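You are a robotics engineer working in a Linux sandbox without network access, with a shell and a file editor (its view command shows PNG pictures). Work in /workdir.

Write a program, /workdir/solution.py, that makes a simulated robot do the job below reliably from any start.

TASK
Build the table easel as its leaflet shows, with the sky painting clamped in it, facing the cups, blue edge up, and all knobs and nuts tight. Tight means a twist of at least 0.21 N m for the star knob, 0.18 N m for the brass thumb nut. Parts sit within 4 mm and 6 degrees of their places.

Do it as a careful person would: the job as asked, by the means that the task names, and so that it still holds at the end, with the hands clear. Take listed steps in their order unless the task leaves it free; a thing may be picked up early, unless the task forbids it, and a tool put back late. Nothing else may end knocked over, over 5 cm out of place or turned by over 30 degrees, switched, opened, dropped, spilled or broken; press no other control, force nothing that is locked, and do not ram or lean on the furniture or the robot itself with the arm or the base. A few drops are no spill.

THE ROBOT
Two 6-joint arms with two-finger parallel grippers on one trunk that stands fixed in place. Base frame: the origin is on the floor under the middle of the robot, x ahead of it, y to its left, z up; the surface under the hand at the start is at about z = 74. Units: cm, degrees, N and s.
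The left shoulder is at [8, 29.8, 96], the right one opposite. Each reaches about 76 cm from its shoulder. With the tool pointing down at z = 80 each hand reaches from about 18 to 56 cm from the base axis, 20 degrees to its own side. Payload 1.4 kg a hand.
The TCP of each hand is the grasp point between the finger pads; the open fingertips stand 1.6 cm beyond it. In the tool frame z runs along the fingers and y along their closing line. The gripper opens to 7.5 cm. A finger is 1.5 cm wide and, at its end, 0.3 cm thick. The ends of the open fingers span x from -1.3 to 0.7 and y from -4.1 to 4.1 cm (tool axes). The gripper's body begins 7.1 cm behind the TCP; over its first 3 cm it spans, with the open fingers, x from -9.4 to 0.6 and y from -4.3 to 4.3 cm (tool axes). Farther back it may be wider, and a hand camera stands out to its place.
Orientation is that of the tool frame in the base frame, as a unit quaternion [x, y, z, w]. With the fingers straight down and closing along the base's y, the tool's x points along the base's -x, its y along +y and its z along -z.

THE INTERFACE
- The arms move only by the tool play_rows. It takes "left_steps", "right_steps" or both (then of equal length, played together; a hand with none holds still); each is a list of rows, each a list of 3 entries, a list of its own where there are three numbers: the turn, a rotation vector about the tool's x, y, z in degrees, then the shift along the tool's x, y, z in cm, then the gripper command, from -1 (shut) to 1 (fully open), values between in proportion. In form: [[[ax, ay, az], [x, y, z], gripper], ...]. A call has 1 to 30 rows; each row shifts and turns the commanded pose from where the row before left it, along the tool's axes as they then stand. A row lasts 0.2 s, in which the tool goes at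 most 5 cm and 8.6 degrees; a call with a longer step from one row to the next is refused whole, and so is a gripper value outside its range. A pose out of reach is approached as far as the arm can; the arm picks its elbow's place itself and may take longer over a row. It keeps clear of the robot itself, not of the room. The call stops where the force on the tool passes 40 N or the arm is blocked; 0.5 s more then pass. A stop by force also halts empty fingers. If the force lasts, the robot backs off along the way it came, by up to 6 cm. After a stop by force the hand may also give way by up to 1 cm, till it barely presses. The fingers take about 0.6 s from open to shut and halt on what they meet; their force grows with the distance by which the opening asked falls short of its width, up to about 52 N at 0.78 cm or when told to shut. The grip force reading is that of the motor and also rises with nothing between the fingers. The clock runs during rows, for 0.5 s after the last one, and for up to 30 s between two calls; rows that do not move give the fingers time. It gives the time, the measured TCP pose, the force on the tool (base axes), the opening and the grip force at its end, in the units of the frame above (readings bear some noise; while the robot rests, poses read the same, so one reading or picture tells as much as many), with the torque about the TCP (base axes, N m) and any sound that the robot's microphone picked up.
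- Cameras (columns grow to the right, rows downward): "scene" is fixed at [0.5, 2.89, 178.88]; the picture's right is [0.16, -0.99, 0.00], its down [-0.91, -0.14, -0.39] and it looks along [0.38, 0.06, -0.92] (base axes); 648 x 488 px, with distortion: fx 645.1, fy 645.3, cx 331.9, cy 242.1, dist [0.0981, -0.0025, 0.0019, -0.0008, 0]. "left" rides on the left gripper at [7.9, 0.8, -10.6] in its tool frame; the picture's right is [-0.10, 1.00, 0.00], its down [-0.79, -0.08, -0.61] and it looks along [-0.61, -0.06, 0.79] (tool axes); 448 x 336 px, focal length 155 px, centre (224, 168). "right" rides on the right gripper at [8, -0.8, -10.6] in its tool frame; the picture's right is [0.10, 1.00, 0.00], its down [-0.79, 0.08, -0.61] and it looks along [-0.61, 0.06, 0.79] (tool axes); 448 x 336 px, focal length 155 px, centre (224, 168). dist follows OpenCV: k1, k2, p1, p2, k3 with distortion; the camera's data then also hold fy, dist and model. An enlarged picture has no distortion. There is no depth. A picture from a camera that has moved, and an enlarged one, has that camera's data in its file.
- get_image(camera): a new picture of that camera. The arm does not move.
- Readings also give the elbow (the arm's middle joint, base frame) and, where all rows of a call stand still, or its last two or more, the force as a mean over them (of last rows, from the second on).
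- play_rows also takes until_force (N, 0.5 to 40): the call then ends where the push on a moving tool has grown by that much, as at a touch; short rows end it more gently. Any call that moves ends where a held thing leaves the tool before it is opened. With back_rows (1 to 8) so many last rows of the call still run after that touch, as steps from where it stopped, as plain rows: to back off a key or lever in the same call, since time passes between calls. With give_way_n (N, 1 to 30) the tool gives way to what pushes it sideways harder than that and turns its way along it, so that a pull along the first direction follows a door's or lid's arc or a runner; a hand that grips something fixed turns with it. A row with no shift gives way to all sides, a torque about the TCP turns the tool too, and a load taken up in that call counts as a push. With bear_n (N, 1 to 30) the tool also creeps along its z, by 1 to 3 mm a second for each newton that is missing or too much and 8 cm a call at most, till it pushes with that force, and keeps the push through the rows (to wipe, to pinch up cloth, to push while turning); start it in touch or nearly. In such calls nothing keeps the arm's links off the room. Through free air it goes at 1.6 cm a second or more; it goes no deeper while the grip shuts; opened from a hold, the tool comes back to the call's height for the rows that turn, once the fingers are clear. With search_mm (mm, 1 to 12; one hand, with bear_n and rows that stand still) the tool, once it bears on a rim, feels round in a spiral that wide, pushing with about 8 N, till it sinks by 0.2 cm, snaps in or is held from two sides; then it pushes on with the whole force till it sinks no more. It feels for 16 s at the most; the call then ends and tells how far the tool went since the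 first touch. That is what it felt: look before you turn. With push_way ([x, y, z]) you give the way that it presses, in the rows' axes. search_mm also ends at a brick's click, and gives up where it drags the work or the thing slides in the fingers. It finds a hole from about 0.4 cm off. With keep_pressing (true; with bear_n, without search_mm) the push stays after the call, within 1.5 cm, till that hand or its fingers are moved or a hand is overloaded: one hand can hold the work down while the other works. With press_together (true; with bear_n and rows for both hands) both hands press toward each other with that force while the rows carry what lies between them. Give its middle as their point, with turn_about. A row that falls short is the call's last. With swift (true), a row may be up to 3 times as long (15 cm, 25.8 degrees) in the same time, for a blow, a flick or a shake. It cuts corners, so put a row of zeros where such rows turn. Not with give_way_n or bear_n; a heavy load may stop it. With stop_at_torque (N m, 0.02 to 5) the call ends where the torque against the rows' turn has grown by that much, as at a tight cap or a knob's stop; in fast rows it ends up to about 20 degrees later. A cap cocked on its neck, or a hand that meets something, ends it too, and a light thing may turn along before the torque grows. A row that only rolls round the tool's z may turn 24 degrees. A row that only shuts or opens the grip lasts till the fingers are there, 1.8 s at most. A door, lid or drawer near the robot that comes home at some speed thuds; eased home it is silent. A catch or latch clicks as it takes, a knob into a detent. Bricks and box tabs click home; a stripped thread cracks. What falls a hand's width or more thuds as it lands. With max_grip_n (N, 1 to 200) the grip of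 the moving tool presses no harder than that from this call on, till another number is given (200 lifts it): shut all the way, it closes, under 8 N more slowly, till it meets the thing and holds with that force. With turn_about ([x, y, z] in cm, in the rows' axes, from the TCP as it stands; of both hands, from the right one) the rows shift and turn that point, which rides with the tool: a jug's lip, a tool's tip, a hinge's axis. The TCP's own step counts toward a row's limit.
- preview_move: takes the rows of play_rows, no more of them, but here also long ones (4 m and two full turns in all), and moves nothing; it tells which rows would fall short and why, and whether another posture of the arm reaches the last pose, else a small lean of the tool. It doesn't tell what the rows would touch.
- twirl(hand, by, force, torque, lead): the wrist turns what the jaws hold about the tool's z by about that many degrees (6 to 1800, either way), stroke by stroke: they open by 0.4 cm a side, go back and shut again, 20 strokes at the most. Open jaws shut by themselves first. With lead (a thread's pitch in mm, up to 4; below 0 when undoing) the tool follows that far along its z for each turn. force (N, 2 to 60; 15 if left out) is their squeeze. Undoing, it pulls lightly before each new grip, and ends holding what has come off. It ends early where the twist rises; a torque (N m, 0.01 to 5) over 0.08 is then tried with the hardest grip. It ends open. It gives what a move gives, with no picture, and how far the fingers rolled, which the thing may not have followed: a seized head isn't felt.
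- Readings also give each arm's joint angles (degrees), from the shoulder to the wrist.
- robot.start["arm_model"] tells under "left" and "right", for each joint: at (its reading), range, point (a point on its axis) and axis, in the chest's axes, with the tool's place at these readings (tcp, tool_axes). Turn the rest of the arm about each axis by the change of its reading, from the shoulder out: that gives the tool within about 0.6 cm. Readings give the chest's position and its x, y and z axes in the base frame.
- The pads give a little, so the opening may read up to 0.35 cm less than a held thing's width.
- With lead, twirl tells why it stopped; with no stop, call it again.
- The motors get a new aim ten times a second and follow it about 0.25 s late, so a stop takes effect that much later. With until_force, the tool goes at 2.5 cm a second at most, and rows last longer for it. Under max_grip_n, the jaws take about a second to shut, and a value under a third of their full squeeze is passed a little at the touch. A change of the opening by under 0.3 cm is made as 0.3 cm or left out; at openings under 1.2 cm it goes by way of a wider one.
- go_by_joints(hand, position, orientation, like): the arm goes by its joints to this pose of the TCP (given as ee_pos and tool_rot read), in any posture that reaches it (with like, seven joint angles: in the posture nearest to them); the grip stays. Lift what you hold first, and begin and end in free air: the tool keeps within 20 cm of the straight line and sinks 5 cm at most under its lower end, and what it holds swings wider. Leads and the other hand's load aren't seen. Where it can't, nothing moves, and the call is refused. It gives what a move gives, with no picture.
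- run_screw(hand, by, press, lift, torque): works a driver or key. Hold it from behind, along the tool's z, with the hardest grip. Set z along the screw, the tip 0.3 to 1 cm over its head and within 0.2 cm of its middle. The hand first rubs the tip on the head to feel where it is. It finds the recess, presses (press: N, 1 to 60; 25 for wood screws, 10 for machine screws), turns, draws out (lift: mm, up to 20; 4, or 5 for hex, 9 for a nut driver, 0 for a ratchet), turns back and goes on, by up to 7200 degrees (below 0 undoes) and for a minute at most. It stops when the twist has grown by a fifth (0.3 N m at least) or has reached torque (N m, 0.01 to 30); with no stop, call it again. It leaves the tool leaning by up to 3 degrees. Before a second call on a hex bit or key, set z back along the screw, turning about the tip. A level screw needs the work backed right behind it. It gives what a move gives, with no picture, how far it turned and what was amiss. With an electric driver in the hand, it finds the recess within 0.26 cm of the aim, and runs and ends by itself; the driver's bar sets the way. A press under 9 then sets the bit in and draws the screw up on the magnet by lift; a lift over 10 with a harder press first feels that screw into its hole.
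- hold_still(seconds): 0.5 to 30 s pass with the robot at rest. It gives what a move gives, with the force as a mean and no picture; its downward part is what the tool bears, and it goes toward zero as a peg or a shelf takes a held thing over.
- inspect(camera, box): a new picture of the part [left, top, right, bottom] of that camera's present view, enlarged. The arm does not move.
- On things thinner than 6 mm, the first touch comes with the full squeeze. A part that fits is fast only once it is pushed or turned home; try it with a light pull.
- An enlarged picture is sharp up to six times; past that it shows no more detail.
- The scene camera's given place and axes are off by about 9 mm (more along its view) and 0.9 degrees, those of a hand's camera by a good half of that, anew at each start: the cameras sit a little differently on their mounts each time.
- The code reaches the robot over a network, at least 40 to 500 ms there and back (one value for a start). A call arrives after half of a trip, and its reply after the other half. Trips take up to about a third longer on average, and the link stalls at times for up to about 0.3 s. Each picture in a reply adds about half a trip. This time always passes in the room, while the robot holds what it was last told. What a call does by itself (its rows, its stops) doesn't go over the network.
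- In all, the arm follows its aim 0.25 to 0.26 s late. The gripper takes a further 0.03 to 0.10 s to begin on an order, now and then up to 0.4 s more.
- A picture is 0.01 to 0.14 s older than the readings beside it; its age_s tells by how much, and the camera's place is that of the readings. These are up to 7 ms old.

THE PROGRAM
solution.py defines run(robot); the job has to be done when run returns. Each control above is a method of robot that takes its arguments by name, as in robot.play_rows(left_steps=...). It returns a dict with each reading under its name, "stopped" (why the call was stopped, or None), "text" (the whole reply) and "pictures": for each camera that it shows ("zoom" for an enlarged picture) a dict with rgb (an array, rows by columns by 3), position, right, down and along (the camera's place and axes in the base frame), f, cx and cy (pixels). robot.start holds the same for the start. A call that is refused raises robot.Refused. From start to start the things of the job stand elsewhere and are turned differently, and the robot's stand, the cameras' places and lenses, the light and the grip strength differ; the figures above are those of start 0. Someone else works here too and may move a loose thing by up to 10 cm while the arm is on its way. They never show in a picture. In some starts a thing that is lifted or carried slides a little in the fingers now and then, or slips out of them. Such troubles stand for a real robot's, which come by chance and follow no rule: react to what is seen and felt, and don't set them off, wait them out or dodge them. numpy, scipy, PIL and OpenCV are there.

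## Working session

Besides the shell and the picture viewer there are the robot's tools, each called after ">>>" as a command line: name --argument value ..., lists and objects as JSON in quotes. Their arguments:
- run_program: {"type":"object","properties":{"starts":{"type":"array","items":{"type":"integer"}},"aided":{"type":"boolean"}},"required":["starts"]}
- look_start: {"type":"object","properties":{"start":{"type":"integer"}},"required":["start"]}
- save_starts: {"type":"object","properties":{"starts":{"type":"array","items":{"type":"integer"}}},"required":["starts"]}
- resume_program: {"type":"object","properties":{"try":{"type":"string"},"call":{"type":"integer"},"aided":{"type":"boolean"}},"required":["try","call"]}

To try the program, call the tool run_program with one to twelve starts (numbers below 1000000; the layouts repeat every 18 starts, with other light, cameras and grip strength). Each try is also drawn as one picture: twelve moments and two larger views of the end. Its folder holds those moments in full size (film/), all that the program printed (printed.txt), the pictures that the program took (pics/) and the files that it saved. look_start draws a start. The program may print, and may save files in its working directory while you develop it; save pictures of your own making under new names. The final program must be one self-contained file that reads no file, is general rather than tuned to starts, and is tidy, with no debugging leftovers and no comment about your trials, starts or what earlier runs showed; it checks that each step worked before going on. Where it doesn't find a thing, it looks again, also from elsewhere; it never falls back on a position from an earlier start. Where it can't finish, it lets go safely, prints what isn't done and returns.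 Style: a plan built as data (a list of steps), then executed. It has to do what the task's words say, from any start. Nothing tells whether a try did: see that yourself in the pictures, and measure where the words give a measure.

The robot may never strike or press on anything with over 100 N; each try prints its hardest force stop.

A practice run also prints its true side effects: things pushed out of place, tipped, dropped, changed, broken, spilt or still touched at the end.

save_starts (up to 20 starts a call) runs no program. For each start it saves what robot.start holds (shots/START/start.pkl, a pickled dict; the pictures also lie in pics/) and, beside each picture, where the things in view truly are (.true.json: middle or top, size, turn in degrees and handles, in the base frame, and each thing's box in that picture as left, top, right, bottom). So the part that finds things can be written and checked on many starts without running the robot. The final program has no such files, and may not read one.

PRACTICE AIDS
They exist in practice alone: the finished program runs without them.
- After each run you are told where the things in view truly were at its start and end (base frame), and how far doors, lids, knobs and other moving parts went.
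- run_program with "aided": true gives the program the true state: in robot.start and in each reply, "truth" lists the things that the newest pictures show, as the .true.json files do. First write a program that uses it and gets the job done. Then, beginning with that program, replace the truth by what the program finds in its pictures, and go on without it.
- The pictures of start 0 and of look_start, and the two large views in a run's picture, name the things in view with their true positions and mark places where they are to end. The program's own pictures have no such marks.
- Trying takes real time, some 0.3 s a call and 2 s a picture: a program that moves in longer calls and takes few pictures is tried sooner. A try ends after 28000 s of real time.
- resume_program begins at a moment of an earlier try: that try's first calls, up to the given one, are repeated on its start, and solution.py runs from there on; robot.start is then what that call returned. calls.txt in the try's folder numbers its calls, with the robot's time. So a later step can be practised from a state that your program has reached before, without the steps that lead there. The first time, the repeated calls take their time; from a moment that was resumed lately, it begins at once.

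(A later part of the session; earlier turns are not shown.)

```bash
cd /workdir; ls; wc -l src/*.py; cat tmp/allsurv.txt | tail -80; cp -r src bak/src_$(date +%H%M); ps aux | grep python | head
```

```text
__pycache__
all21.sh
allfake.sh
bak
bench1.py
bench2.py
bench3.py
dbg.py
dev.py
dimfit.py
dims.py
e1.py
e2.py
e3.py
e4.py
e5.py
e6.py
e7.py
e8.py
ed1.py
ed2.py
ed3.py
ed4.py
ed5.py
ed6.py
ed7.py
ed8.py
ed9.py
ent.py
exp1.py
exp2.py
exp3.py
exp4.py
exp5.py
exp6.py
exp7.py
exp8.py
exp9.py
exp_collect.py
exp_fing.py
exp_plat.py
exp_shape.py
exp_zoom.py
fake.py
lg.sh
mk.sh
mont.py
pics
replay.py
runs
shots
solution.py
src
start0
sub.py
surv.py
t1.py
t10.py
t11.py
t12.py
t13.py
t14.py
t15.py
t16.py
t17.py
t18.py
t19.py
t2.py
t20.py
t21.py
t22.py
t23.py
t24.py
t25.py
t26.py
t27.py
t28.py
t29.py
t3.py
t30.py
t31.py
t32.py
t33.py
t34.py
t35.py
t36.py
t37.py
t38.py
t39.py
t4.py
t40.py
t41.py
t42.py
t43.py
t44.py
t5.py
t6.py
t7.py
t8.py
t9.py
tmp
top.py
tr.py
wrap.py
   160 src/a_geom.py
   142 src/b_shape.py
    86 src/c_parts.py
   228 src/d_view.py
   178 src/e_arm.py
    76 src/f_plan.py
   185 src/g_find.py
   274 src/h_shop.py
   135 src/i_scout.py
   168 src/j_grasp.py
   310 src/k_carry.py
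   413 src/l_build.py
    53 src/z_run.py
  2408 total
agent    12098  0.0  0.0   3660  2420 ?        S    15:22   0:00 xargs -P 2 -I{} sh -c Q=1 python t21.py {} > tmp/s{}.txt 2>&1
agent    12290  0.0  0.1   5260  4216 ?        S    15:30   0:00 sh -c Q=1 python t21.py 47 > tmp/s47.txt 2>&1
agent    12293  0.0  0.1   5260  4216 ?        S    15:30   0:00 sh -c Q=1 python t21.py 48 > tmp/s48.txt 2>&1
agent    12389  0.0  0.0   4320  2640 ?        S    15:31   0:00 grep python
```

```bash
cd /workdir; cat src/k_carry.py
```

```text
# ---------------------------------------------------------------- picking up, carrying and putting down

RELAY = {kind: 11.0 for kind in HANDLING} | {"peg": 15.0, "painting": 20.0}
HOOK, MIDWAY, ARMS_LENGTH = 0.45, 40.0, 64.5
FIRM = Body("table", None, np.eye(4))
APRON = Shape().box(both(14), (-10, 8), (0, 30))


def close_up(part):
    """What to enlarge when looking at a part: nothing for a big one."""
    return reach_of(part) if is_small(part) else None


def ghost(kind, T):
    """A part where it is yet to come."""
    return Body(kind, SHAPES[kind], T, FIRM)


class Carrier(Scout):
    """Moves the parts about on the table."""

    def __init__(self, robot):
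        super().__init__(robot)
        self.misses = collections.Counter()

    def fixed_things(self, but=()):
        return [thing for thing in self.things if thing not in but and thing.chain()[-1].kind != "tool"] + self.fixtures

    def loose(self, kind):
        return [thing for thing in self.things if thing.kind == kind and thing.parent is None]

    def picks(self, part, obstacles):
        """The ways to take hold of a part, or the one way in which it is held."""
        for arm in self.arms:
            if arm.load is part:
                return {(arm, arm.grasp): Option(0.0, arm, arm.grasp, None)}
        obstacles = [body for body in obstacles if part not in body.chain()]
        slide = [shift(overhang(part), 0, height) for height in (4.5, 0.4) if overhang(part)]
        if slide and clearance(apply(slide[1] @ part.T, part.shape.cloud(1.0)), [body for body in obstacles if body.kind in HANDLING], floor=0) < 0.3:
            return {}
        found = options(self.arms, part.kind, part.T, np.array(slide + [over(part, lift[2, 3]) for lift in LIFT]), obstacles)
        return {key: option._replace(cost=option.cost + 2.5 * self.misses[part, key] ** 2) for key, option in found.items()}

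    def free_spots(self, part, poses, obstacles, margin):
        """Which of the poses keep the part on the table and leave the margin between it and the obstacles."""
        P = ((poses[:, None, :3, :3] @ part.shape.cloud(2.0)[:, :, None])[..., 0] + poses[:, None, :3, 3]).reshape(-1, 3)
        return ((distances(P, obstacles) > margin) & self.clutter.bears(P)).reshape(len(poses), -1).all(1)

    def plan_relay(self, part, puts, now, then, spared=(), stand=None):
        """The cost, pick and put of a move on the table after which the part can be taken with a grasp of puts.

        It is to be out of the way of the spared options, and of the easel where that stands or is to stand."""
        now, then = ([body for body in bodies if body is not part] for bodies in (now, then))
        picks, best = self.picks(part, now), (math.inf, None, None)
        if not picks or not puts:
            return best
        rests = [turn(Z, yaw) @ rest for _, rest in STANCES[part.kind][part.kind == "painting":]
                 for yaw in (range(0, 360 // len(HANDLING[part.kind].turns), 15) if rest[2, 2] > 0.5 or part.kind == "upright" else range(0, 360, 45))]
        spots = np.array([on_table(x, y, 0) @ rest for x in range(21, 58, 3) for y in range(-39, 52, 3) for rest in rests])
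        ends = []
        for found in (picks, puts):
            keys = sorted(found, key=lambda key: found[key].cost + key[1].cost)
            keys = [key for arm in self.arms for key in [key for key in keys if key[0] is arm][:4]]
            ends.append((keys, np.array([found[key].cost + key[1].cost + ease(*key, part.kind, spots, LIFT[::2]).min(1) for key in keys])))
        costs = ends[0][1].min(0) + ends[1][1].min(0) + np.linalg.norm(spots[:, :3, 3] - part.T[:3, 3], axis=1) / 40
        order = np.argsort(costs)[:np.isfinite(costs).sum()]
        if len(order):
            apron = Body("room", APRON, self.base.T if stand is None else stand)
            order = order[self.free_spots(part, spots[order], list({*now, *then, apron}), 2.2)]
        order = (k for k in order[:600] if all(option.room([ghost(part.kind, spots[k])]) > 1.5 for option in spared))
        for k in itertools.islice(order, 80):
            if costs[k] > best[0] - 1:
                break
            give, take = (keys[each[:, k].argmin()] for keys, each in ends)
            put = best_turn(*give, part.kind, spots[k], LIFT, now)
            cost = picks[give].cost + give[1].cost + put.cost + puts[take].cost + take[1].cost
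            if cost < best[0]:
                best = min(best, (cost + best_turn(*take, part.kind, spots[k], LIFT, then).cost, picks[give], put), key=lambda item: item[0])
        return best

    def clasp(self, arm, part, held):
        self.shut(arm, HANDLING[part.kind].squeeze)
        if abs(arm.gap - held.width + 0.1) > 0.45:
            self.open(arm, held.opening)
            self.withdraw(arm)
            raise Trouble("the fingers did not close on the %s" % part.kind)
        part.parent, part.local, arm.load, arm.grasp = arm.tool, inv(held.pose), part, held
        self.doubt.reset(part, IN_HAND)

    def release(self, arm, parent, T, doubt):
        part = arm.load
        self.open(arm, min(arm.grasp.opening, arm.grasp.width + 1.3))
        arm.load, part.parent = None, parent
        part.place(T)
        self.doubt.reset(part, doubt)

    def withdraw(self, arm, far=4.0):
        """Draw the open hand off along the freest line."""
        T, best = arm.tool.T, (-math.inf, None)
        for way in (Z, -T[:3, 2], unit(Z - T[:3, 2]), -unit(T[:3, 2] * (1, 1, 0))):
            qs = np.array([arm.joints_for(shift(*(way * d)) @ T, 1) for d in np.linspace(0, far, 5)[1:]])
            if slack(qs).min() > 0:
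                rooms = [arm.room([q], arm.gap, self.obstacles(arm), floor=TABLE - 1) for q in qs]
                best = max(best, (min(rooms) + 0.2 * rooms[-1], tuple(way)))
        if best[1] is None or self.glide(arm, shift(*(far * np.array(best[1]))) @ T):
            raise Trouble("the %s hand can't draw back" % arm.side)

    def draw_off(self, arm, gap):
        """Draw the hand back till its fingers could go to this gap and meet nothing."""
        for _ in range(3):
            if min(arm.room([arm.q], width, self.obstacles(arm)) for width in np.linspace(arm.gap, gap, 4)) < 0.7:
                self.withdraw(arm, 2.5)

    def spread(self, arm, gap):
        """Make an arm ready for work, with the fingers set to this gap."""
        self.draw_off(arm, gap)
        self.park(self.other(arm))
        before = arm.gap
        self.open(arm, gap)
        if abs(arm.gap - gap) > 0.5:
            self.open(arm, before)
            self.withdraw(arm)
            raise Trouble("something is in the %s fingers' way" % arm.side)

    def close_in(self, arm, goal, look, close, looks=2):
        """Bring the tool to the pose that goal() tells, till a look confirms it."""
        for _ in range(looks):
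            self.settle(arm, goal(), close=close)
            look()
            far, angle = gap_between(arm.tool.T, goal())
            note("align", fmt(inv(goal()) @ arm.tool.T))
            if far < close and angle < 6 * close:
                return
        self.settle(arm, goal(), close=close)

    def eye_up(self, arm, part):
        """Look at a part that is to be picked up; one that seems to have been moved is to be sought properly."""
        before = part.T
        views = self.look(arm, close_up(part), part, afar=box_corners(*both(7, arm.tool.T[:3, 3])) if self.other(arm).watching else None)
        if gap_between(before, part.T)[0] > 1.2 or not (is_small(part) or part in self.unmoved or self.confirmed(views, part) > 0.62):
            raise Lost(part)

    def pick(self, part, option):
        arm, held = option.arm, option.grasp
        if arm.load is part:
            return
        G = inv(part.T) @ option.pose @ held.pose
        try:
            self.spread(arm, held.opening)
            self.travel(arm, over(part, LIFT[0, 2, 3]) @ part.T @ G)
            if overhang(part) and (part.T @ G)[0, 3] < FRONT + 5:
                self.watch(arm, (part.T @ G)[:3, 3])
            self.eye_up(arm, part)
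            above = np.clip(part.bounds()[1][2] + 0.4 - apply(part.T @ G, TIPS)[:, 2].min(), 1.4, 3.0)
            self.close_in(arm, lambda: over(part, above) @ part.T @ G, lambda: self.eye_up(arm, part), 0.18, 1)
            self.settle(arm, part.T @ G, 0.6, *((0.9, 0.9) if held in BY_SOCKET else (0.12, 0.65)))
            slide = overhang(part)
            self.clasp(arm, part, held)
        except Trouble as trouble:
            self.misses[part, (arm, held)] += not isinstance(trouble, Lost)
            raise
        if slide:
            self.glide(arm, shift(slide + 0.2, 0, 0.4) @ arm.tool.T, 0.5)
        self.glide(arm, LIFT[0] @ arm.tool.T)
        arm.travelled = True
        self.look(arm, close_up(part))
        self.park(self.other(arm))
        note("lifted", fmt(held.pose @ part.local))

    def feed(self, arm, goal, start, end, rows, wiggle=(0, 0, 0)):
        """Carry the held part from goal(start) to goal(end), trembling, and wiggled along its x and y and about its z."""
        steps = np.arange(1, rows + 1)
        sizes = np.minimum(1, np.minimum(steps, rows - steps) / 3)
        asides = wiggle * sizes[:, None] * np.sin(steps[:, None] * np.pi / (3, 7, 4))
        aims = [self.reading_for(arm, goal(start + (end - start) * min(1, k / (rows - 2))) @ shift(x, y) @ turn(Z, yaw) @ inv(arm.load.local))
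                for k, (x, y, yaw) in zip(steps, asides)]
        return self.play(arm, self.shaken(arm, aims, 0.8 * sizes))

    def put_down(self, arm, T):
        part = arm.load
        self.travel(arm, LIFT[0] @ T @ inv(part.local))
        self.close_in(arm, lambda: shift(z=1.0) @ T @ inv(part.local), lambda: self.look(arm, close_up(part)), 0.25)
        self.feed(arm, lambda height: shift(z=height) @ T, 1.0, -0.15, 8)
        self.release(arm, None, T, LYING * (1.5, 0.3, 0.3))
        self.withdraw(arm)
        self.look(arm, close_up(part), part)

    def shift_part(self, part, pick, put):
        note("shift", part.kind, pick.arm.side, HANDLING[part.kind].grasps.index(pick.grasp), fmt(put.pose))
        self.pick(part, pick)
        self.put_down(pick.arm, put.pose)

    def plan_stow(self, part, spared, stand=None):
        """The pick and put that take a part out of the way, to where it can be picked up again."""
        anyhow = {(arm, held): Option(0.0, arm, held, None) for arm in self.arms for held in HANDLING[part.kind].grasps}
        return self.plan_relay(part, anyhow, self.fixed_things(), self.fixed_things(), spared, stand)[1:]

    def make_way(self, part, wish, site):
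        """Stow, off the site, one of the fewest loose parts without which wish(obstacles) has options; tells whether it did."""
        def cheapest(but):
            return sorted(filter(None, wish(self.fixed_things(but + [part]))), key=lambda option: option.cost)[:2]

        blockers = [thing for thing in self.things if thing.parent is None and thing not in (part, self.base)]
        found = cheapest(blockers)
        if not found:
            return False
        for other in sorted(blockers, key=lambda thing: -np.linalg.norm((thing.T - part.T)[:3, 3])):
            fewer = [thing for thing in blockers if thing is not other]
            still = cheapest(fewer)
            if still:
                blockers, found = fewer, still
        for other in blockers:
            pick, put = self.plan_stow(other, found, site)
            if pick:
                self.shift_part(other, pick, put)
                return True
        return False

    def touch(self, part, option, normal, moves):
        """Set shut fingertips on a part, and move them by the steps given."""
        arm, T = option.arm, option.pose
        note("touch", part.kind, arm.side, fmt(T), np.round(moves, 1).tolist())
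        G, root = inv(part.T) @ T, part.chain()[-1]
        self.spread(arm, 0.0)
        self.travel(arm, hover(T, normal))
        self.look(arm, close_up(part), root)
        self.close_in(arm, lambda: shift(*(0.8 * normal)) @ part.T @ G, lambda: self.look(arm, close_up(part), root), 0.15, 1)
        T = part.T @ G
        for move in moves:
            self.glide(arm, shift(*move) @ T, 0.3)
        self.glide(arm, hover(arm.tool.T, normal))

    def plan_drag(self, part, others):
        """How a fingertip over its edge can draw a part out from the stand, or in from afar: the options in turn, and the move."""
        lo, hi = part.bounds()
        top, behind = np.r_[(lo + hi)[:2] / 2, hi[2] - HOOK], np.arange(0, 15, 0.1)
        firm = [body for body in others if body is not self.fixtures[0]]
        for way in (turn(Z, 180 * (top[0] > MIDWAY) + angle)[:3, 0] for angle in (0, 15, -15, 30, -30)):
            for far in (3.5, 4.5, 6):
                poses = np.array([shift(*(way * far * s)) @ part.T for s in (0.6, 0.9, 1.0)])
                if self.free_spots(part, poses, firm, 0.4).all() and options(self.arms, part.kind, poses[1], LIFT, others):
                    edge = behind[part.shape.distance(apply(inv(part.T), top - behind[:, None] * way)) < 0.01].max()
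                    move, points = (far + 1) * way, [top - (edge + past) * way for past in (0.8, 1.2)]
                    touch = best_touch(self.arms, points, Z, [0 * move, move], others, part, 0.1)
                    if touch:
                        return [touch, touch._replace(pose=shift(*move) @ touch.pose)], move
                    break
        return [], None

    def plan_sweep(self, part, others):
        """How the side of the held rail can sweep a small part toward a shoulder: the options in turn, and the move."""
        def remoteness(move):
            return max(ARMS_LENGTH, min(np.linalg.norm((part.T[:3, 3] + move - shoulder(arm.side))[:2]) for arm in self.arms))

        moves = sorted((turn(Z, angle)[:3, 0] * far for angle in range(80, 286, 5) for far in (5, 7, 9, 11)),
                       key=lambda move: remoteness(move) + np.linalg.norm(move) / 20)
        for bar in self.loose("rail"):
            picks, rest = self.picks(bar, others + [part]), [body for body in others if body is not bar]
            # The map of the clutter errs on the safe side; to get a part away from it, the rail may start within its fringe.
            cramped = not self.free_spots(part, part.T[None], self.fixtures[1:], 3.4)[0]
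            for start, gain in [(rest, 0.5)] + cramped * [([body for body in rest if body.kind != "clutter"], -0.5)]:
                for move, end in itertools.product([move for move in moves if remoteness(move) < remoteness(0) - gain], (-5.2, 5.2)):
                    offsets = np.array([LIFT[0], np.eye(4), shift(*(3.5 * unit(move))), shift(*(move + 0.4 * unit(move)))])
                    T = on_table(*part.T[:2, 3], math.degrees(math.atan2(move[1], move[0])) + 90)
                    T = T @ shift(end, part.shape.corners[:, 0].max() + 1.6, 0.3)
                    if (self.free_spots(part, offsets[2:] @ part.T, others, 1.5).all() and self.free_spots(bar, T[None], start, 0.4).all()
                            and self.free_spots(bar, offsets[2:] @ T, rest, 0.4).all()):
                        _, pick, put = best_pair(picks, options(self.arms, "rail", T, offsets, rest))
                        if pick:
                            return [pick, put], offsets[-1, :3, 3]
        return [], None

    def sweep(self, part, pick, put, move):
        """Take the rail, sweep a part along with it, and lay the rail back."""
        def tool(offset):
            return shift(*offset) @ pose(put.pose[:3, :3], part.T[:3, 3] + beside) @ inv(bar.local)

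        arm, bar, beside = pick.arm, self.loose("rail")[0], (put.pose - part.T)[:3, 3]
        note("sweep", part.kind, arm.side, HANDLING["rail"].grasps.index(pick.grasp), fmt(put.pose), move.round(1))
        self.pick(bar, pick)
        self.travel(arm, tool(3 * Z + 4 * unit(beside - (beside @ unit(move)) * unit(move))))
        self.look(arm, reach_of(part, 5), part)
        self.close_in(arm, lambda: tool(1.7 * Z), lambda: self.look(arm, reach_of(part, 5), part), 0.15)
        self.settle(arm, tool(0 * Z), close=0.15)
        self.glide(arm, tool(move), 0.4)
        self.glide(arm, tool(0.93 * move + 4.5 * Z))
        self.shoved(part, move)
        self.put_down(arm, pick.pose)

    def shoved(self, part, move):
        part.local = shift(*(move - 0.6 * unit(move))) @ part.local
        self.doubt.reset(part, LYING * (8, 1.0, 1.0))

    def free_up(self, part):
        """Do something for a part that no hand can pick up: move another aside, or draw it over the table. Tells whether it did."""
        plan = self.plan_sweep if part.T[0, 3] > MIDWAY and is_small(part) else self.plan_drag
        site = on_table(*part.T[:2, 3], 90)
        steps, move = plan(part, self.fixed_things([part]))
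        if not steps:
            return (self.make_way(part, lambda others: self.picks(part, others).values(), site)
                    or self.make_way(part, lambda others: plan(part, others)[0], site))
        if plan == self.plan_drag:
            self.touch(part, steps[0], Z, [0 * move, move])
            self.shoved(part, move)
        else:
            self.sweep(part, *steps, move)
        self.find_again(part)
        return True
```

```bash
cd /workdir; cat src/l_build.py; cat src/z_run.py
```

```text
# ---------------------------------------------------------------- putting the easel together

# A seat: the part's pose in the base's axes, the way out, how far out the part first meets its mate, how far it is
# pushed at the first try, how far out it stays till it is screwed down, and the uprights that it hangs on.
Seat = collections.namedtuple("Seat", "kind pose way depth bite rest posts")
FOOT = BOARD + BEAM - SOCKET
PEG_Z = FOOT + CROSS_HOLE
LEDGE_Z = PEG_Z + 0.7
CANVAS_Z = LEDGE_Z + LEDGE
CLAMP_Z = CANVAS_Z + 12.3
RAIL_Z = FOOT + POST_TOP
TIP_Z = FOOT + POST_TIP
SEATS = {"foot beam": Seat("beam", shift(0, STUD_Y, BOARD), Z, STUD_TOP - BOARD, 0.8, 0, ()),
         "ledge": Seat("ledge", shift(0, STUD_Y - LEDGE_Y, LEDGE_Z), Z, TIP_Z - LEDGE_Z, 3.6, 0, (-1, 1)),
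         "painting": Seat("painting", shift(0, STUD_Y - 1.85, CANVAS_Z), Z, 1.8, 0.8, 0, (-1, 1)),
         "top clamp": Seat("clamp", shift(0, STUD_Y - CLAMP_Y, CLAMP_Z), Z, TIP_Z - CLAMP_Z, 4.0, 0, (-1, 1)),
         "head rail": Seat("rail", shift(0, STUD_Y, RAIL_Z), Z, TIP_Z - RAIL_Z, 0.8, 0, (-1, 1))}
for hand, sign in (("left", -1), ("right", 1)):
    SEATS |= {hand + " knob": Seat("knob", shift(sign * STUD_X, STUD_Y, BOARD + BEAM), Z, STUD_TOP - BOARD - BEAM, 0.95, 0.75, ()),
              hand + " upright": Seat("upright", shift(sign * POST_X, STUD_Y, FOOT), Z, SOCKET, 0.8, 0, ()),
              hand + " peg": Seat("peg", shift(sign * POST_X, STUD_Y + PEG_SHANK - 0.9, PEG_Z) @ turn(X, 90), -Y, PEG_SHANK, 0.8, 0, (sign,)),
              hand + " nut": Seat("nut", shift(sign * POST_X, STUD_Y, RAIL_Z + 1.2), Z, TIP_Z - RAIL_Z - 1.08, 0.72, 0.6, (sign,)),
              hand + " cup": Seat("cup", shift(sign * WELL_X, WELL_Y, BOARD - WELL_DEPTH), Z, WELL_DEPTH, 0.8, 0, ())}
POSTS = {-1: "left upright", 1: "right upright"}
TRIALS = np.array([(0, 0), (0, 0)] + [(r * math.cos(a), r * math.sin(a)) for r, first in ((0.11, 0), (0.2, 30))
                                      for a in np.radians(first + np.array([270, 90, 330, 150, 210, 30]))])
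MOUTH = {"knob": 3.0, "nut": 2.5, "peg": 2.5, "upright": 3.0, "cup": 3.5}
WIGGLES = {"peg": (0.25, 0.15, 0), "upright": (0.05, 0.05, 1.5)}
SINKS = {"upright": 2.0}
SHORT = {"upright": 0.14, "nut": 0.12}
WATCHED = ("upright", "peg", "cup")
PRESS = {"ledge": [(x, -2.3, 3.97) for x in (0, -3, 3)], "clamp": [(0, CLAMP_Y, 2.3)], "cup": [apply(T, (2.1, 0, 3.4)) for T in ROUND[::2]]}
HOPELESS = 80.0
TWIST = {"knob": 0.27, "nut": 0.25}
SWAYING = ("upright", "peg", "ledge", "painting", "clamp", "rail", "nut")


def way_in(seat, base):
    """The offsets through which a part comes to its seat."""
    return np.array([shift(*(base[:3, :3] @ seat.way * out)) for out in np.linspace(seat.depth + 1.2, seat.rest, 3 + int(seat.depth / 5))])


class Builder(Carrier):
    """Sets the parts into their seats."""

    def __init__(self, robot):
        super().__init__(robot)
        self.seated = {}

    def site(self, seat, out=0.0):
        """Where the seat's part belongs when it is this far out of its seat, going by how the uprights truly stand."""
        T = shift(*(seat.way * out)) @ seat.pose
        height = min(T[2, 3] - FOOT, POST_TIP)
        posts = [(k, self.seated[POSTS[k]]) for k in seat.posts if POSTS[k] in self.seated]
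        if posts:
            off = np.array([apply(post.local, (0, 0, height)) - (k * POST_X, STUD_Y, FOOT + height) for k, post in posts])
            yaw = math.degrees((off[1, 1] - off[0, 1]) / (2 * POST_X)) if len(off) == 2 else wrap(heading(posts[0][1].local), 180)
            T = shift(*off.mean(0)) @ turn(Z, yaw, (np.mean(seat.posts) * POST_X, STUD_Y, 0)) @ T
        return self.base.T @ T

    def out_of(self, seat, part):
        return float((inv(self.base.T)[:3, :3] @ (part.T - self.site(seat))[:3, 3]) @ seat.way)

    def puts(self, seat, obstacles):
        return options(self.arms, seat.kind, self.site(seat), way_in(seat, self.base.T), obstacles)

    def jolt(self, size=1.0):
        """The easel may have slid, and its uprights swayed with all that they bear, under a touch."""
        self.doubt.widen(self.base, size * LYING * (1.5, 0.4, 0.4))
        sway, size = {}, min(size, 1)
        for thing in self.seated.values():
            if thing.kind in SWAYING:
                height, post = thing.local[2, 3] - FOOT, thing.kind == "upright"
                sway[thing] = size * math.radians(0.7) * np.array([(1, 0), (0, post), (0, 0), (0, height), (-height, 0), (0, 0)])
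                own = play((0.5, 0.5, 0.3)) * (0.3 if "top clamp" in self.seated else 1) if post else play((0.6, 0.3, 0.2), 0.03)
                self.doubt.widen(thing, size * own)
        self.doubt.widen_together(sway)

    # -- making room

    def fitting(self, seats):
        """For each seat, the tool poses of each grasp (in the base's axes) with which the hand has room on the easel."""
        ghosts, fits = [ghost(thing.kind, inv(self.base.T) @ thing.T) for thing in self.things if self.base in thing.chain()], []
        for seat in seats:
            handling, fit = HANDLING[seat.kind], {}
            for held in handling.grasps:
                points, pad = self.arms[0].outline(held.opening)
                runs = way_in(seat, np.eye(4)) @ seat.pose @ handling.turns[:, None] @ held.pose
                fit[held] = runs[[clearance(np.vstack([apply(T, points) for T in run]), ghosts, np.tile(pad, len(run)), -0.6) > 0
                                  for run in runs]][:, [0, -1]]
            fits.append({held: runs for held, runs in fit.items() if len(runs)})
            ghosts.append(ghost(seat.kind, seat.pose))
        return fits

    def plan_place(self, seats):
        """The pick and put that stand the easel best for the work that is left, and the loose parts in the way there."""
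        parts = {kind: iter(self.loose(kind)) for kind in HANDLING}
        parts = [next(parts[seat.kind]) for seat in seats]
        picks = [self.picks(part, parts + self.fixtures) for part in parts]
        here, holds = self.base.T, self.picks(self.base, self.fixed_things())
        spots = np.array([on_table(x, y, yaw) for x in range(32, 45, 2) for y in range(-8, 27, 2) for yaw in range(-130, -49, 10)])
        spots = np.r_[[here], spots[self.free_spots(self.base, spots, self.fixtures, 1.5)]]
        crowd = np.array([~self.free_spots(self.base, spots, [part], 1.5) for part in parts]).T & (np.arange(len(spots)) > 0)[:, None]
        moves = 5 + crowd @ [RELAY[part.kind] + 30 * (not found) for part, found in zip(parts, picks)]
        totals = moves + 2 * np.min([np.full(len(spots), np.inf)] + [ease(*key, "base", spots, LIFT)[:, 0] for key in holds], 0)
        totals[0] = moves[0] = 0
        far = 1.5 * np.maximum(0, spots[:, 0, 3] - 41)
        totals, moves = totals + far, moves + far

        def fetching(seat, key, found, ghosts=()):
            free = key in found and (not ghosts or found[key].room(ghosts) > 0.5)
            handed_over = seat.kind in ("ledge", "upright") and not any(arm is key[0] for arm, _ in found)
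            return key[1].cost + min(found[key].cost if free else math.inf, RELAY[seat.kind] + 20 * handed_over)

        for seat, found, fit in zip(seats, picks, self.fitting(seats)):
            totals += np.min([np.full(len(spots), HOPELESS)] + [fetching(seat, (arm, held), found) + strain(arm, spots[:, None, None] @ runs).min(1)
                                                                for arm in self.arms for held, runs in fit.items()], 0)
        best = (math.inf, (None, None), [])
        for _ in range(25):
            k = totals.argmin()
            if totals[k] > best[0] - 3:
                break
            blockers = list(itertools.compress(parts, crowd[k]))
            others = [part for part in parts if part not in blockers]
            cost, *move = best_pair(holds, options(self.arms, "base", spots[k], LIFT, others + self.fixtures)) if k else (0, None, None)
            cost += moves[k]
            ghosts = [ghost(thing.kind, spots[k] @ inv(here) @ thing.T) for thing in self.things if self.base in thing.chain()]
            each = []
            for seat, part, found in zip(seats, parts, picks):
                if cost < best[0]:
                    others = [other for other in others if other is not part]
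                    puts = options(self.arms, seat.kind, spots[k] @ seat.pose, way_in(seat, spots[k]), others + ghosts + self.fixtures)
                    each.append(min([HOPELESS] + [put.cost + fetching(seat, key, found, ghosts) for key, put in puts.items()]))
                    cost += each[-1]
                    ghosts.append(ghost(seat.kind, spots[k] @ seat.pose))
            note("place", fmt(spots[k]), round(totals[k], 1), round(cost, 1), np.round(each, 1), [part.kind for part in blockers])
            if cost < best[0] and all(self.plan_stow(part, move, spots[k])[0] for part in blockers):
                best = (cost, move, blockers)
            totals[np.r_[k == 0, np.abs(spots[1:] - spots[k])[:, :2].max(1) @ (10, 0, 0, 1) < 3]] = np.inf
        return best[1:]

    def gather(self):
        """Bring the parts that lie under the stand or too far off to where a hand can take them."""
        for part in self.parts:
            for _ in range(8):
                farther = Body(part.kind, part.shape, shift(0.7 * (part.T[0, 3] > MIDWAY and not is_small(part))) @ part.T)
                if part.parent or self.picks(farther, self.fixtures) or not self.free_up(part):
                    break

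    def face_easel(self, names):
        """Stand the easel where the hands can get at these seats."""
        move, blockers = self.plan_place([SEATS[name] for name in names])
        for part in blockers:
            pick, put = self.plan_stow(part, move, move[1].pose)
            if pick is None:
                raise Trouble("the %s can't be moved out of the easel's way" % part.kind)
            self.shift_part(part, pick, put)
        if move[0]:
            self.shift_part(self.base, *move)

    def lay_ready(self, names):
        """Lay out afresh those parts that could not go straight from where they lie into these seats."""
        parts, ghosts, used, spared = {kind: iter(self.loose(kind)) for kind in HANDLING}, [], [], []
        for seat in (SEATS[name] for name in names):
            part = next(parts[seat.kind])
            then = self.fixed_things(used + [part]) + ghosts
            puts = self.puts(seat, then)
            direct = best_pair(self.picks(part, then), puts)[0]
            if direct > RELAY[seat.kind]:
                cost, pick, put = self.plan_relay(part, puts, self.fixed_things(), then, spared)
                note("relay", seat.kind, round(direct, 1), round(cost, 1))
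                if cost + RELAY[seat.kind] - 2 < direct:
                    self.shift_part(part, pick, put)
            spared += [option for option in best_pair(self.picks(part, then), puts)[1:] if option]
            ghosts.append(ghost(seat.kind, self.site(seat)))
            used.append(part)

    def fetch(self, seat):
        """Take hold of a part in a way that will serve at the seat; returns the hold that it is to have there."""
        for _ in range(8):
            parts = [arm.load for arm in self.arms if arm.load] or self.loose(seat.kind)
            now, puts = self.fixed_things(), {part: self.puts(seat, self.fixed_things([part])) for part in parts}
            cost, pick, put, part = min((best_pair(self.picks(part, now), puts[part]) + (part,) for part in parts), key=lambda item: item[0])
            if pick:
                note("choose", seat.kind, round(cost, 1), pick.arm.side, HANDLING[seat.kind].grasps.index(pick.grasp))
                self.pick(part, pick)
                return put
            _, pick, put, part = min((self.plan_relay(part, puts[part], now, now) + (part,) for part in parts), key=lambda item: item[0])
            if pick:
                self.shift_part(part, pick, put)
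            elif not (puts[part] and not self.picks(part, now) and self.free_up(part)
                      or self.make_way(part, lambda others: best_pair(self.picks(part, others), self.puts(seat, others))[1:], None)):
                break
        raise Trouble("no hand can bring the %s to its seat" % seat.kind)

    # -- fitting

    def insert(self, arm, seat, spin):
        """Bring the held part to its seat, find the way in and push it on till it may be let go."""
        part, wiggle = arm.load, WIGGLES.get(seat.kind)

        def goal(out):
            return self.site(seat, out) @ shift(*trial) @ spin

        def look(jolt=0.0):
            self.jolt(jolt)
            self.doubt.widen(part, jolt * play((0, 6 if seat.kind == "cup" else 1, 0), 0.02))
            mouth = box_corners(*both(MOUTH.get(seat.kind, 4.0), self.site(seat, seat.depth)[:3, 3]))
            near = seat.kind in MOUTH and self.other(arm).watching
            self.look(arm, mouth if seat.kind in MOUTH else None, self.base, afar=mouth if near else np.r_[mouth, reach_of(part, 1.5)])
            note("seen", round(self.out_of(seat, part), 2), fmt(inv(goal(0)) @ part.T), fmt(self.base.T))
            return self.out_of(seat, part)

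        def enter():
            self.close_in(arm, lambda: goal(seat.depth + 0.35) @ inv(part.local), look, 0.1)
            self.feed(arm, goal, seat.depth + 0.35, inside, *((26, wiggle) if wiggle else (10 + int(3 * seat.bite),)))
            note("entry", trial, inside, self.out_of(seat, part), fmt(inv(goal(0)) @ part.T))
            deep = look(1.0) < max(inside, seat.rest) + (0.45 if wiggle else 0.3)
            return deep and np.linalg.norm((inv(self.site(seat)) @ part.T)[:2, 3]) < (0.55 if is_small(part) else 0.8)

        def back_out(far):
            far = max(0, seat.depth + far - self.out_of(seat, part))
            self.glide(arm, shift(*(self.base.T[:3, :3] @ seat.way * far)) @ arm.tool.T, 0.6)

        trial, inside = TRIALS[0], seat.depth - seat.bite
        # The wrist is soft: what it sets on a rim slides away from the shoulder, so some parts are aimed a little short.
        short = SHORT.get(seat.kind, 0) * unit(apply(inv(self.site(seat)), shoulder(arm.side))[:2])
        self.park(self.other(arm))
        self.travel(arm, goal(seat.depth + 1.2) @ inv(part.local))
        if seat.kind in WATCHED:
            self.watch(arm, self.site(seat, seat.depth)[:3, 3])
        look(0.3)
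        try:
            if gap_between(part.T, goal(seat.depth + 1.2))[0] > 0.6:
                self.close_in(arm, lambda: goal(seat.depth + 1.2) @ inv(part.local), look, 0.3, 1)
            for trial in TRIALS + short:
                if enter():
                    break
                back_out(0.6)
                if not self.other(arm).watching:
                    self.watch(arm, self.site(seat, seat.depth)[:3, 3])
            else:
                raise Trouble("the %s does not go in" % part.kind)
        except Trouble:
            if arm.load:
                back_out(1.5)
            raise
        trial, out, stalls = TRIALS[0], self.out_of(seat, part), 0
        seen, last = out, SINKS.get(seat.kind, seat.rest)
        while out > last + 0.2 and stalls < (8 if seat.kind == "peg" else 3):
            stop = out - 1.3 if out > last + 1.6 else last - 0.2
            self.feed(arm, goal, out, stop, *((24, np.multiply(0.7, wiggle)) if wiggle else (8,)))
            note("down", round(stop, 2), fmt(inv(goal(0)) @ part.T))
            stalled = self.out_of(seat, part) > max(stop, last) + 0.45
            out, stalls = stop, stalls + (stalled or stop < last)
            if stalled or stop < last or stop < seen - 5 or seat.kind == "peg":
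                out = seen = look(0.5)
                if stop < last and out < last + {"peg": 0.2, "clamp": 0.95, "upright": 0.5}.get(seat.kind, 0.35):
                    break

    def mount(self, name):
        """Fetch a part and leave it in the named seat."""
        seat = SEATS[name]
        if name not in self.seated:
            put = self.fetch(seat)
            arm, part = put.arm, put.arm.load
            spin = min(HANDLING[seat.kind].turns, key=lambda T: gap_between(self.site(seat) @ T, put.pose)[1])
            self.insert(arm, seat, spin)
            if seat.kind == "upright":
                self.release(arm, self.base, self.site(seat) @ spin, play(1, 0.03))
            else:
                tilts = (4, 4, 0) if seat.kind == "cup" else (1.2, 0.5, 0.5)
                self.release(arm, self.base, self.site(seat, self.out_of(seat, part)) @ spin, play(tilts, (0.08, 0.08, 0.2)))
            self.jolt(0.5)
            self.seated[name] = part
            self.withdraw(arm)
            self.verify(arm, name)
            if seat.kind == "upright" and not self.bottomed(arm, part):
                self.poke(part, [(0, 0, POST_TIP)], Z, 0.15)
        self.snug(seat, self.seated[name])

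    def verify(self, arm, name):
        """See that a part is in its seat, at need from a second side too; if it is not, it counts as loose again."""
        part = self.seated[name]
        for again in (False, True):
            if again:
                self.doubt.widen(part, play(2, 0.2))
                self.watch(arm, part.T[:3, 3])
            views = self.look(arm, close_up(part), self.base, afar=reach_of(part, 3))
            note("seated", name, fmt(inv(self.site(SEATS[name])) @ part.T), self.confirmed(views, part), truths(self, part.kind))
            if self.confirmed(views, part) > 0.45 - 0.07 * again:
                return
        del self.seated[name]
        raise Lost(self.fallen(part))

    def bottomed(self, arm, post):
        """Whether an upright's cross hole shows where it is when the foot stands on the socket's bottom."""
        hole = Body("hole", CROSS_RINGS, np.eye(4), post)
        share = self.supports([self.shoot(arm, reach_of(hole, 2))], [hole])[hole]
        note("hole", share)
        return share[0] > 0.35

    def poke(self, part, points, side, far):
        """Push a part on the easel at one of these points from the given side of the base; returns the arm that did it."""
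        normal = self.base.T[:3, :3] @ side
        touch = best_touch(self.arms, apply(part.T, points), normal, [-far * normal], self.fixed_things([part]), part)
        if touch is None:
            raise Trouble("no finger can get at the %s" % part.kind)
        self.touch(part, touch, normal, [-far * normal])
        return touch.arm

    def snug(self, seat, part):
        """See that a part which has been let go sits at the bottom of its seat, and coax it there if it doesn't."""
        points = np.array(PRESS.get(seat.kind, [(0, 0, part.shape.corners[:, 2].max())]))
        for trial in range(6):
            proud = (apply(inv(self.site(seat, seat.rest)) @ part.T, points) - points)[:, 2]
            if proud.max() < 0.27:
                return
            if seat.kind == "clamp" and trial % 3 != 2:
                arm = self.poke(self.seated["painting"], [(x, -0.9, z) for z in (9.5, 8) for x in (0, -4, 4)], -Y, 0.9 + 0.15 * trial)
            else:
                arm = self.poke(part, points[proud > 0.8 * proud.max()], seat.way, proud.max() + 0.15)
            self.doubt.widen(part, np.c_[0.3 * np.r_[0, 0, 0, seat.way], play((4, 4, 0)) * (seat.kind == "cup")])
            self.jolt()
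            self.look(arm, close_up(part), self.base)
            note("snug", round(self.out_of(seat, part), 2), truths(self, seat.kind))
        raise Trouble("the %s does not sit in its place" % part.kind)

    # -- screwing down

    def best_stroke(self, seat, part):
        """The arm, grasp and range of turn that serve best for turning a knob or nut on its stud."""
        best, obstacles, angles = (0, None), self.fixed_things([part]), np.arange(0, 360, 10)
        for arm, held in itertools.product(self.arms, HANDLING[part.kind].grasps):
            tools = np.array([[self.site(seat, out) @ turn(Z, angle) @ held.pose for out in (seat.rest + 2.2, 0.1)] for angle in angles])
            free = np.isfinite(strain(arm, tools))
            for k in np.flatnonzero(free):
                qs = np.array([arm.joints_for(T, 1) for T in tools[k]])
                free[k] = np.all(slack(qs) > (2, 7)) and arm.room(qs, held.opening, obstacles) > 0.1
            for first in range(len(angles)):
                n = len(list(itertools.takewhile(bool, np.roll(free, -first))))
                span = min(10 * (n - 1), 170)
                worth = span / (1 + 0.15 * held.cost) + n / 10
                if span >= 30 and worth > best[0]:
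                    middle = angles[first] + 5 * (n - 1)
                    best = (worth, (arm, held, middle + span / 2, middle - span / 2))
        if best[1] is None:
            raise Trouble("no hand can turn the %s" % part.kind)
        return best[1]

    def swing(self, arm, seat, G, outs, angles, degrees, **options):
        """Swing the tool, which is at G in a part's axes, about the seat's stud; tells whether it was stopped."""
        steps = np.linspace(0, 1, 2 + int(abs(angles[1] - angles[0]) / 10))
        aims = [self.reading_for(arm, self.site(seat, np.interp(s, (0, 0.15, 1), outs)) @ turn(Z, np.interp(s, (0, 1), angles)) @ G)
                for s in steps]
        return self.play(arm, paced([arm.aim] + aims, 3.0, degrees), swift=degrees > 8, **options)

    def tighten(self, name):
        """Screw a knob or nut down, stroke by stroke, till the twist has stopped the hand twice running."""
        seat, part = SEATS[name], self.seated[name]
        arm, held, start, end = self.best_stroke(seat, part)
        note("stroke", arm.side, fmt(held.pose), start, end)

        def ready(up=0.0):
            return self.site(seat, self.out_of(seat, part) + up) @ turn(Z, start) @ held.pose

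        self.spread(arm, held.opening)
        self.travel(arm, ready(2.0))
        self.look(arm, reach_of(part, 2), self.base)
        self.close_in(arm, ready, lambda: self.look(arm, reach_of(part, 3), self.base, False), 0.15, 1)
        stops, turned = 0, 0.0
        for _ in range(int(3600 / (start - end)) + 6):
            out, before = self.out_of(seat, part), heading(self.base.T)
            near = out < 0.2 or turned > 1650
            self.clasp(arm, part, held)
            press, drop = (0.3 if near else 0.0), (start - end) / 3200
            stopped = self.swing(arm, seat, held.pose, (out, out - press, out - press - drop), (start, end),
                                 3.0 if stops else 5.0 if near else 13.0, stop_at_torque=TWIST[seat.kind] + 0.1 * (not near))
            reached = end + wrap(heading(inv(self.site(seat)) @ part.T) - end - 120) + 120
            turned += start - reached
            out = max(0.0, out - (start - reached) / 3200)
            self.release(arm, self.base, self.site(seat, out), play(0, (0.02, 0.02, 0.06)))
            self.jolt(0.4)
            self.swing(arm, seat, held.pose, (out, out, out), (reached, start), 18.0)
            self.look(arm, reach_of(part, 3), self.base, False)
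            dragged = wrap(before - heading(self.base.T))
            note("turned", round(turned), round(start - reached), "out %.2f" % self.out_of(seat, part), "dragged %.1f" % dragged,
                 stopped and stopped[:70], fmt(inv(ready()) @ arm.tool.T), fmt(self.base.T))
            low = self.out_of(seat, part) < 0.25
            if low and (dragged > 5 or stopped and stops and start - reached < 35):
                note("tight", name, truths(self, seat.kind))
                return self.withdraw(arm)
            stops = stops + 1 if stopped and low else 0
            if gap_between(arm.tool.T, ready())[0] > 0.15:
                self.settle(arm, ready(), close=0.15)
        self.withdraw(arm)
        raise Trouble("the %s does not get tight" % name)

    # -- ending

    def stand_clear(self):
        """Put down whatever is still held, and take the hands away."""
        for arm in self.arms:
            if arm.load:
                pick, put = self.plan_stow(arm.load, [])
                if pick is None:
                    raise Trouble("there is no place to put the %s down" % arm.load.kind)
                self.put_down(arm, put.pose)
        for arm in self.arms:
            self.draw_off(arm, arm.gap)
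            self.park(arm)


# ---------------------------------------------------------------- the plan

UPPER_WORKS = ["right upright", "left upright", "right peg", "left peg", "ledge", "painting", "top clamp", "head rail",
               "left nut", "right nut", "left cup", "right cup"]
PLAN = [
    ("survey",),
    ("mount", "foot beam"),
    ("mount", "left knob"), ("tighten", "left knob"),
    ("mount", "right knob"), ("tighten", "right knob"),
    ("gather",), ("face_easel", UPPER_WORKS), ("gather",), ("lay_ready", UPPER_WORKS),
    ("mount", "right upright"), ("mount", "left upright"),
    ("mount", "right peg"), ("mount", "left peg"),
    ("mount", "ledge"),
    ("mount", "painting"),
    ("mount", "top clamp"),
    ("mount", "head rail"),
    ("mount", "left nut"), ("tighten", "left nut"),
    ("mount", "right nut"), ("tighten", "right nut"),
    ("mount", "left cup"), ("mount", "right cup"),
    ("stand_clear",),
]
WORK = ("mount", "tighten")
TRIES = 8


def attempt(builder, step):
    """Carry out one step of the plan, with some new tries; returns what kept it from being done, if anything."""
    trouble = None
    for _ in range(TRIES):
        try:
            if isinstance(trouble, Lost):
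                builder.find_again(trouble.body)
            getattr(builder, step[0])(*step[1:])
            return None
        except (Trouble, ValueError, builder.robot.Refused) as error:
            trouble = error
            note("TROUBLE", step[0], error)
    return trouble


def run(robot):
    builder = begin(robot)
    for k, step in enumerate(PLAN):
        if not checkpoint(builder, k, step):
            continue
        trouble = attempt(builder, step)
        if trouble:
            attempt(builder, PLAN[-1])
            print("Stopped, because %s. Not done: %s." % (trouble, "; ".join(" ".join(step) for step in PLAN[k:] if step[0] in WORK)))
            return
    print("The easel is built.")
```

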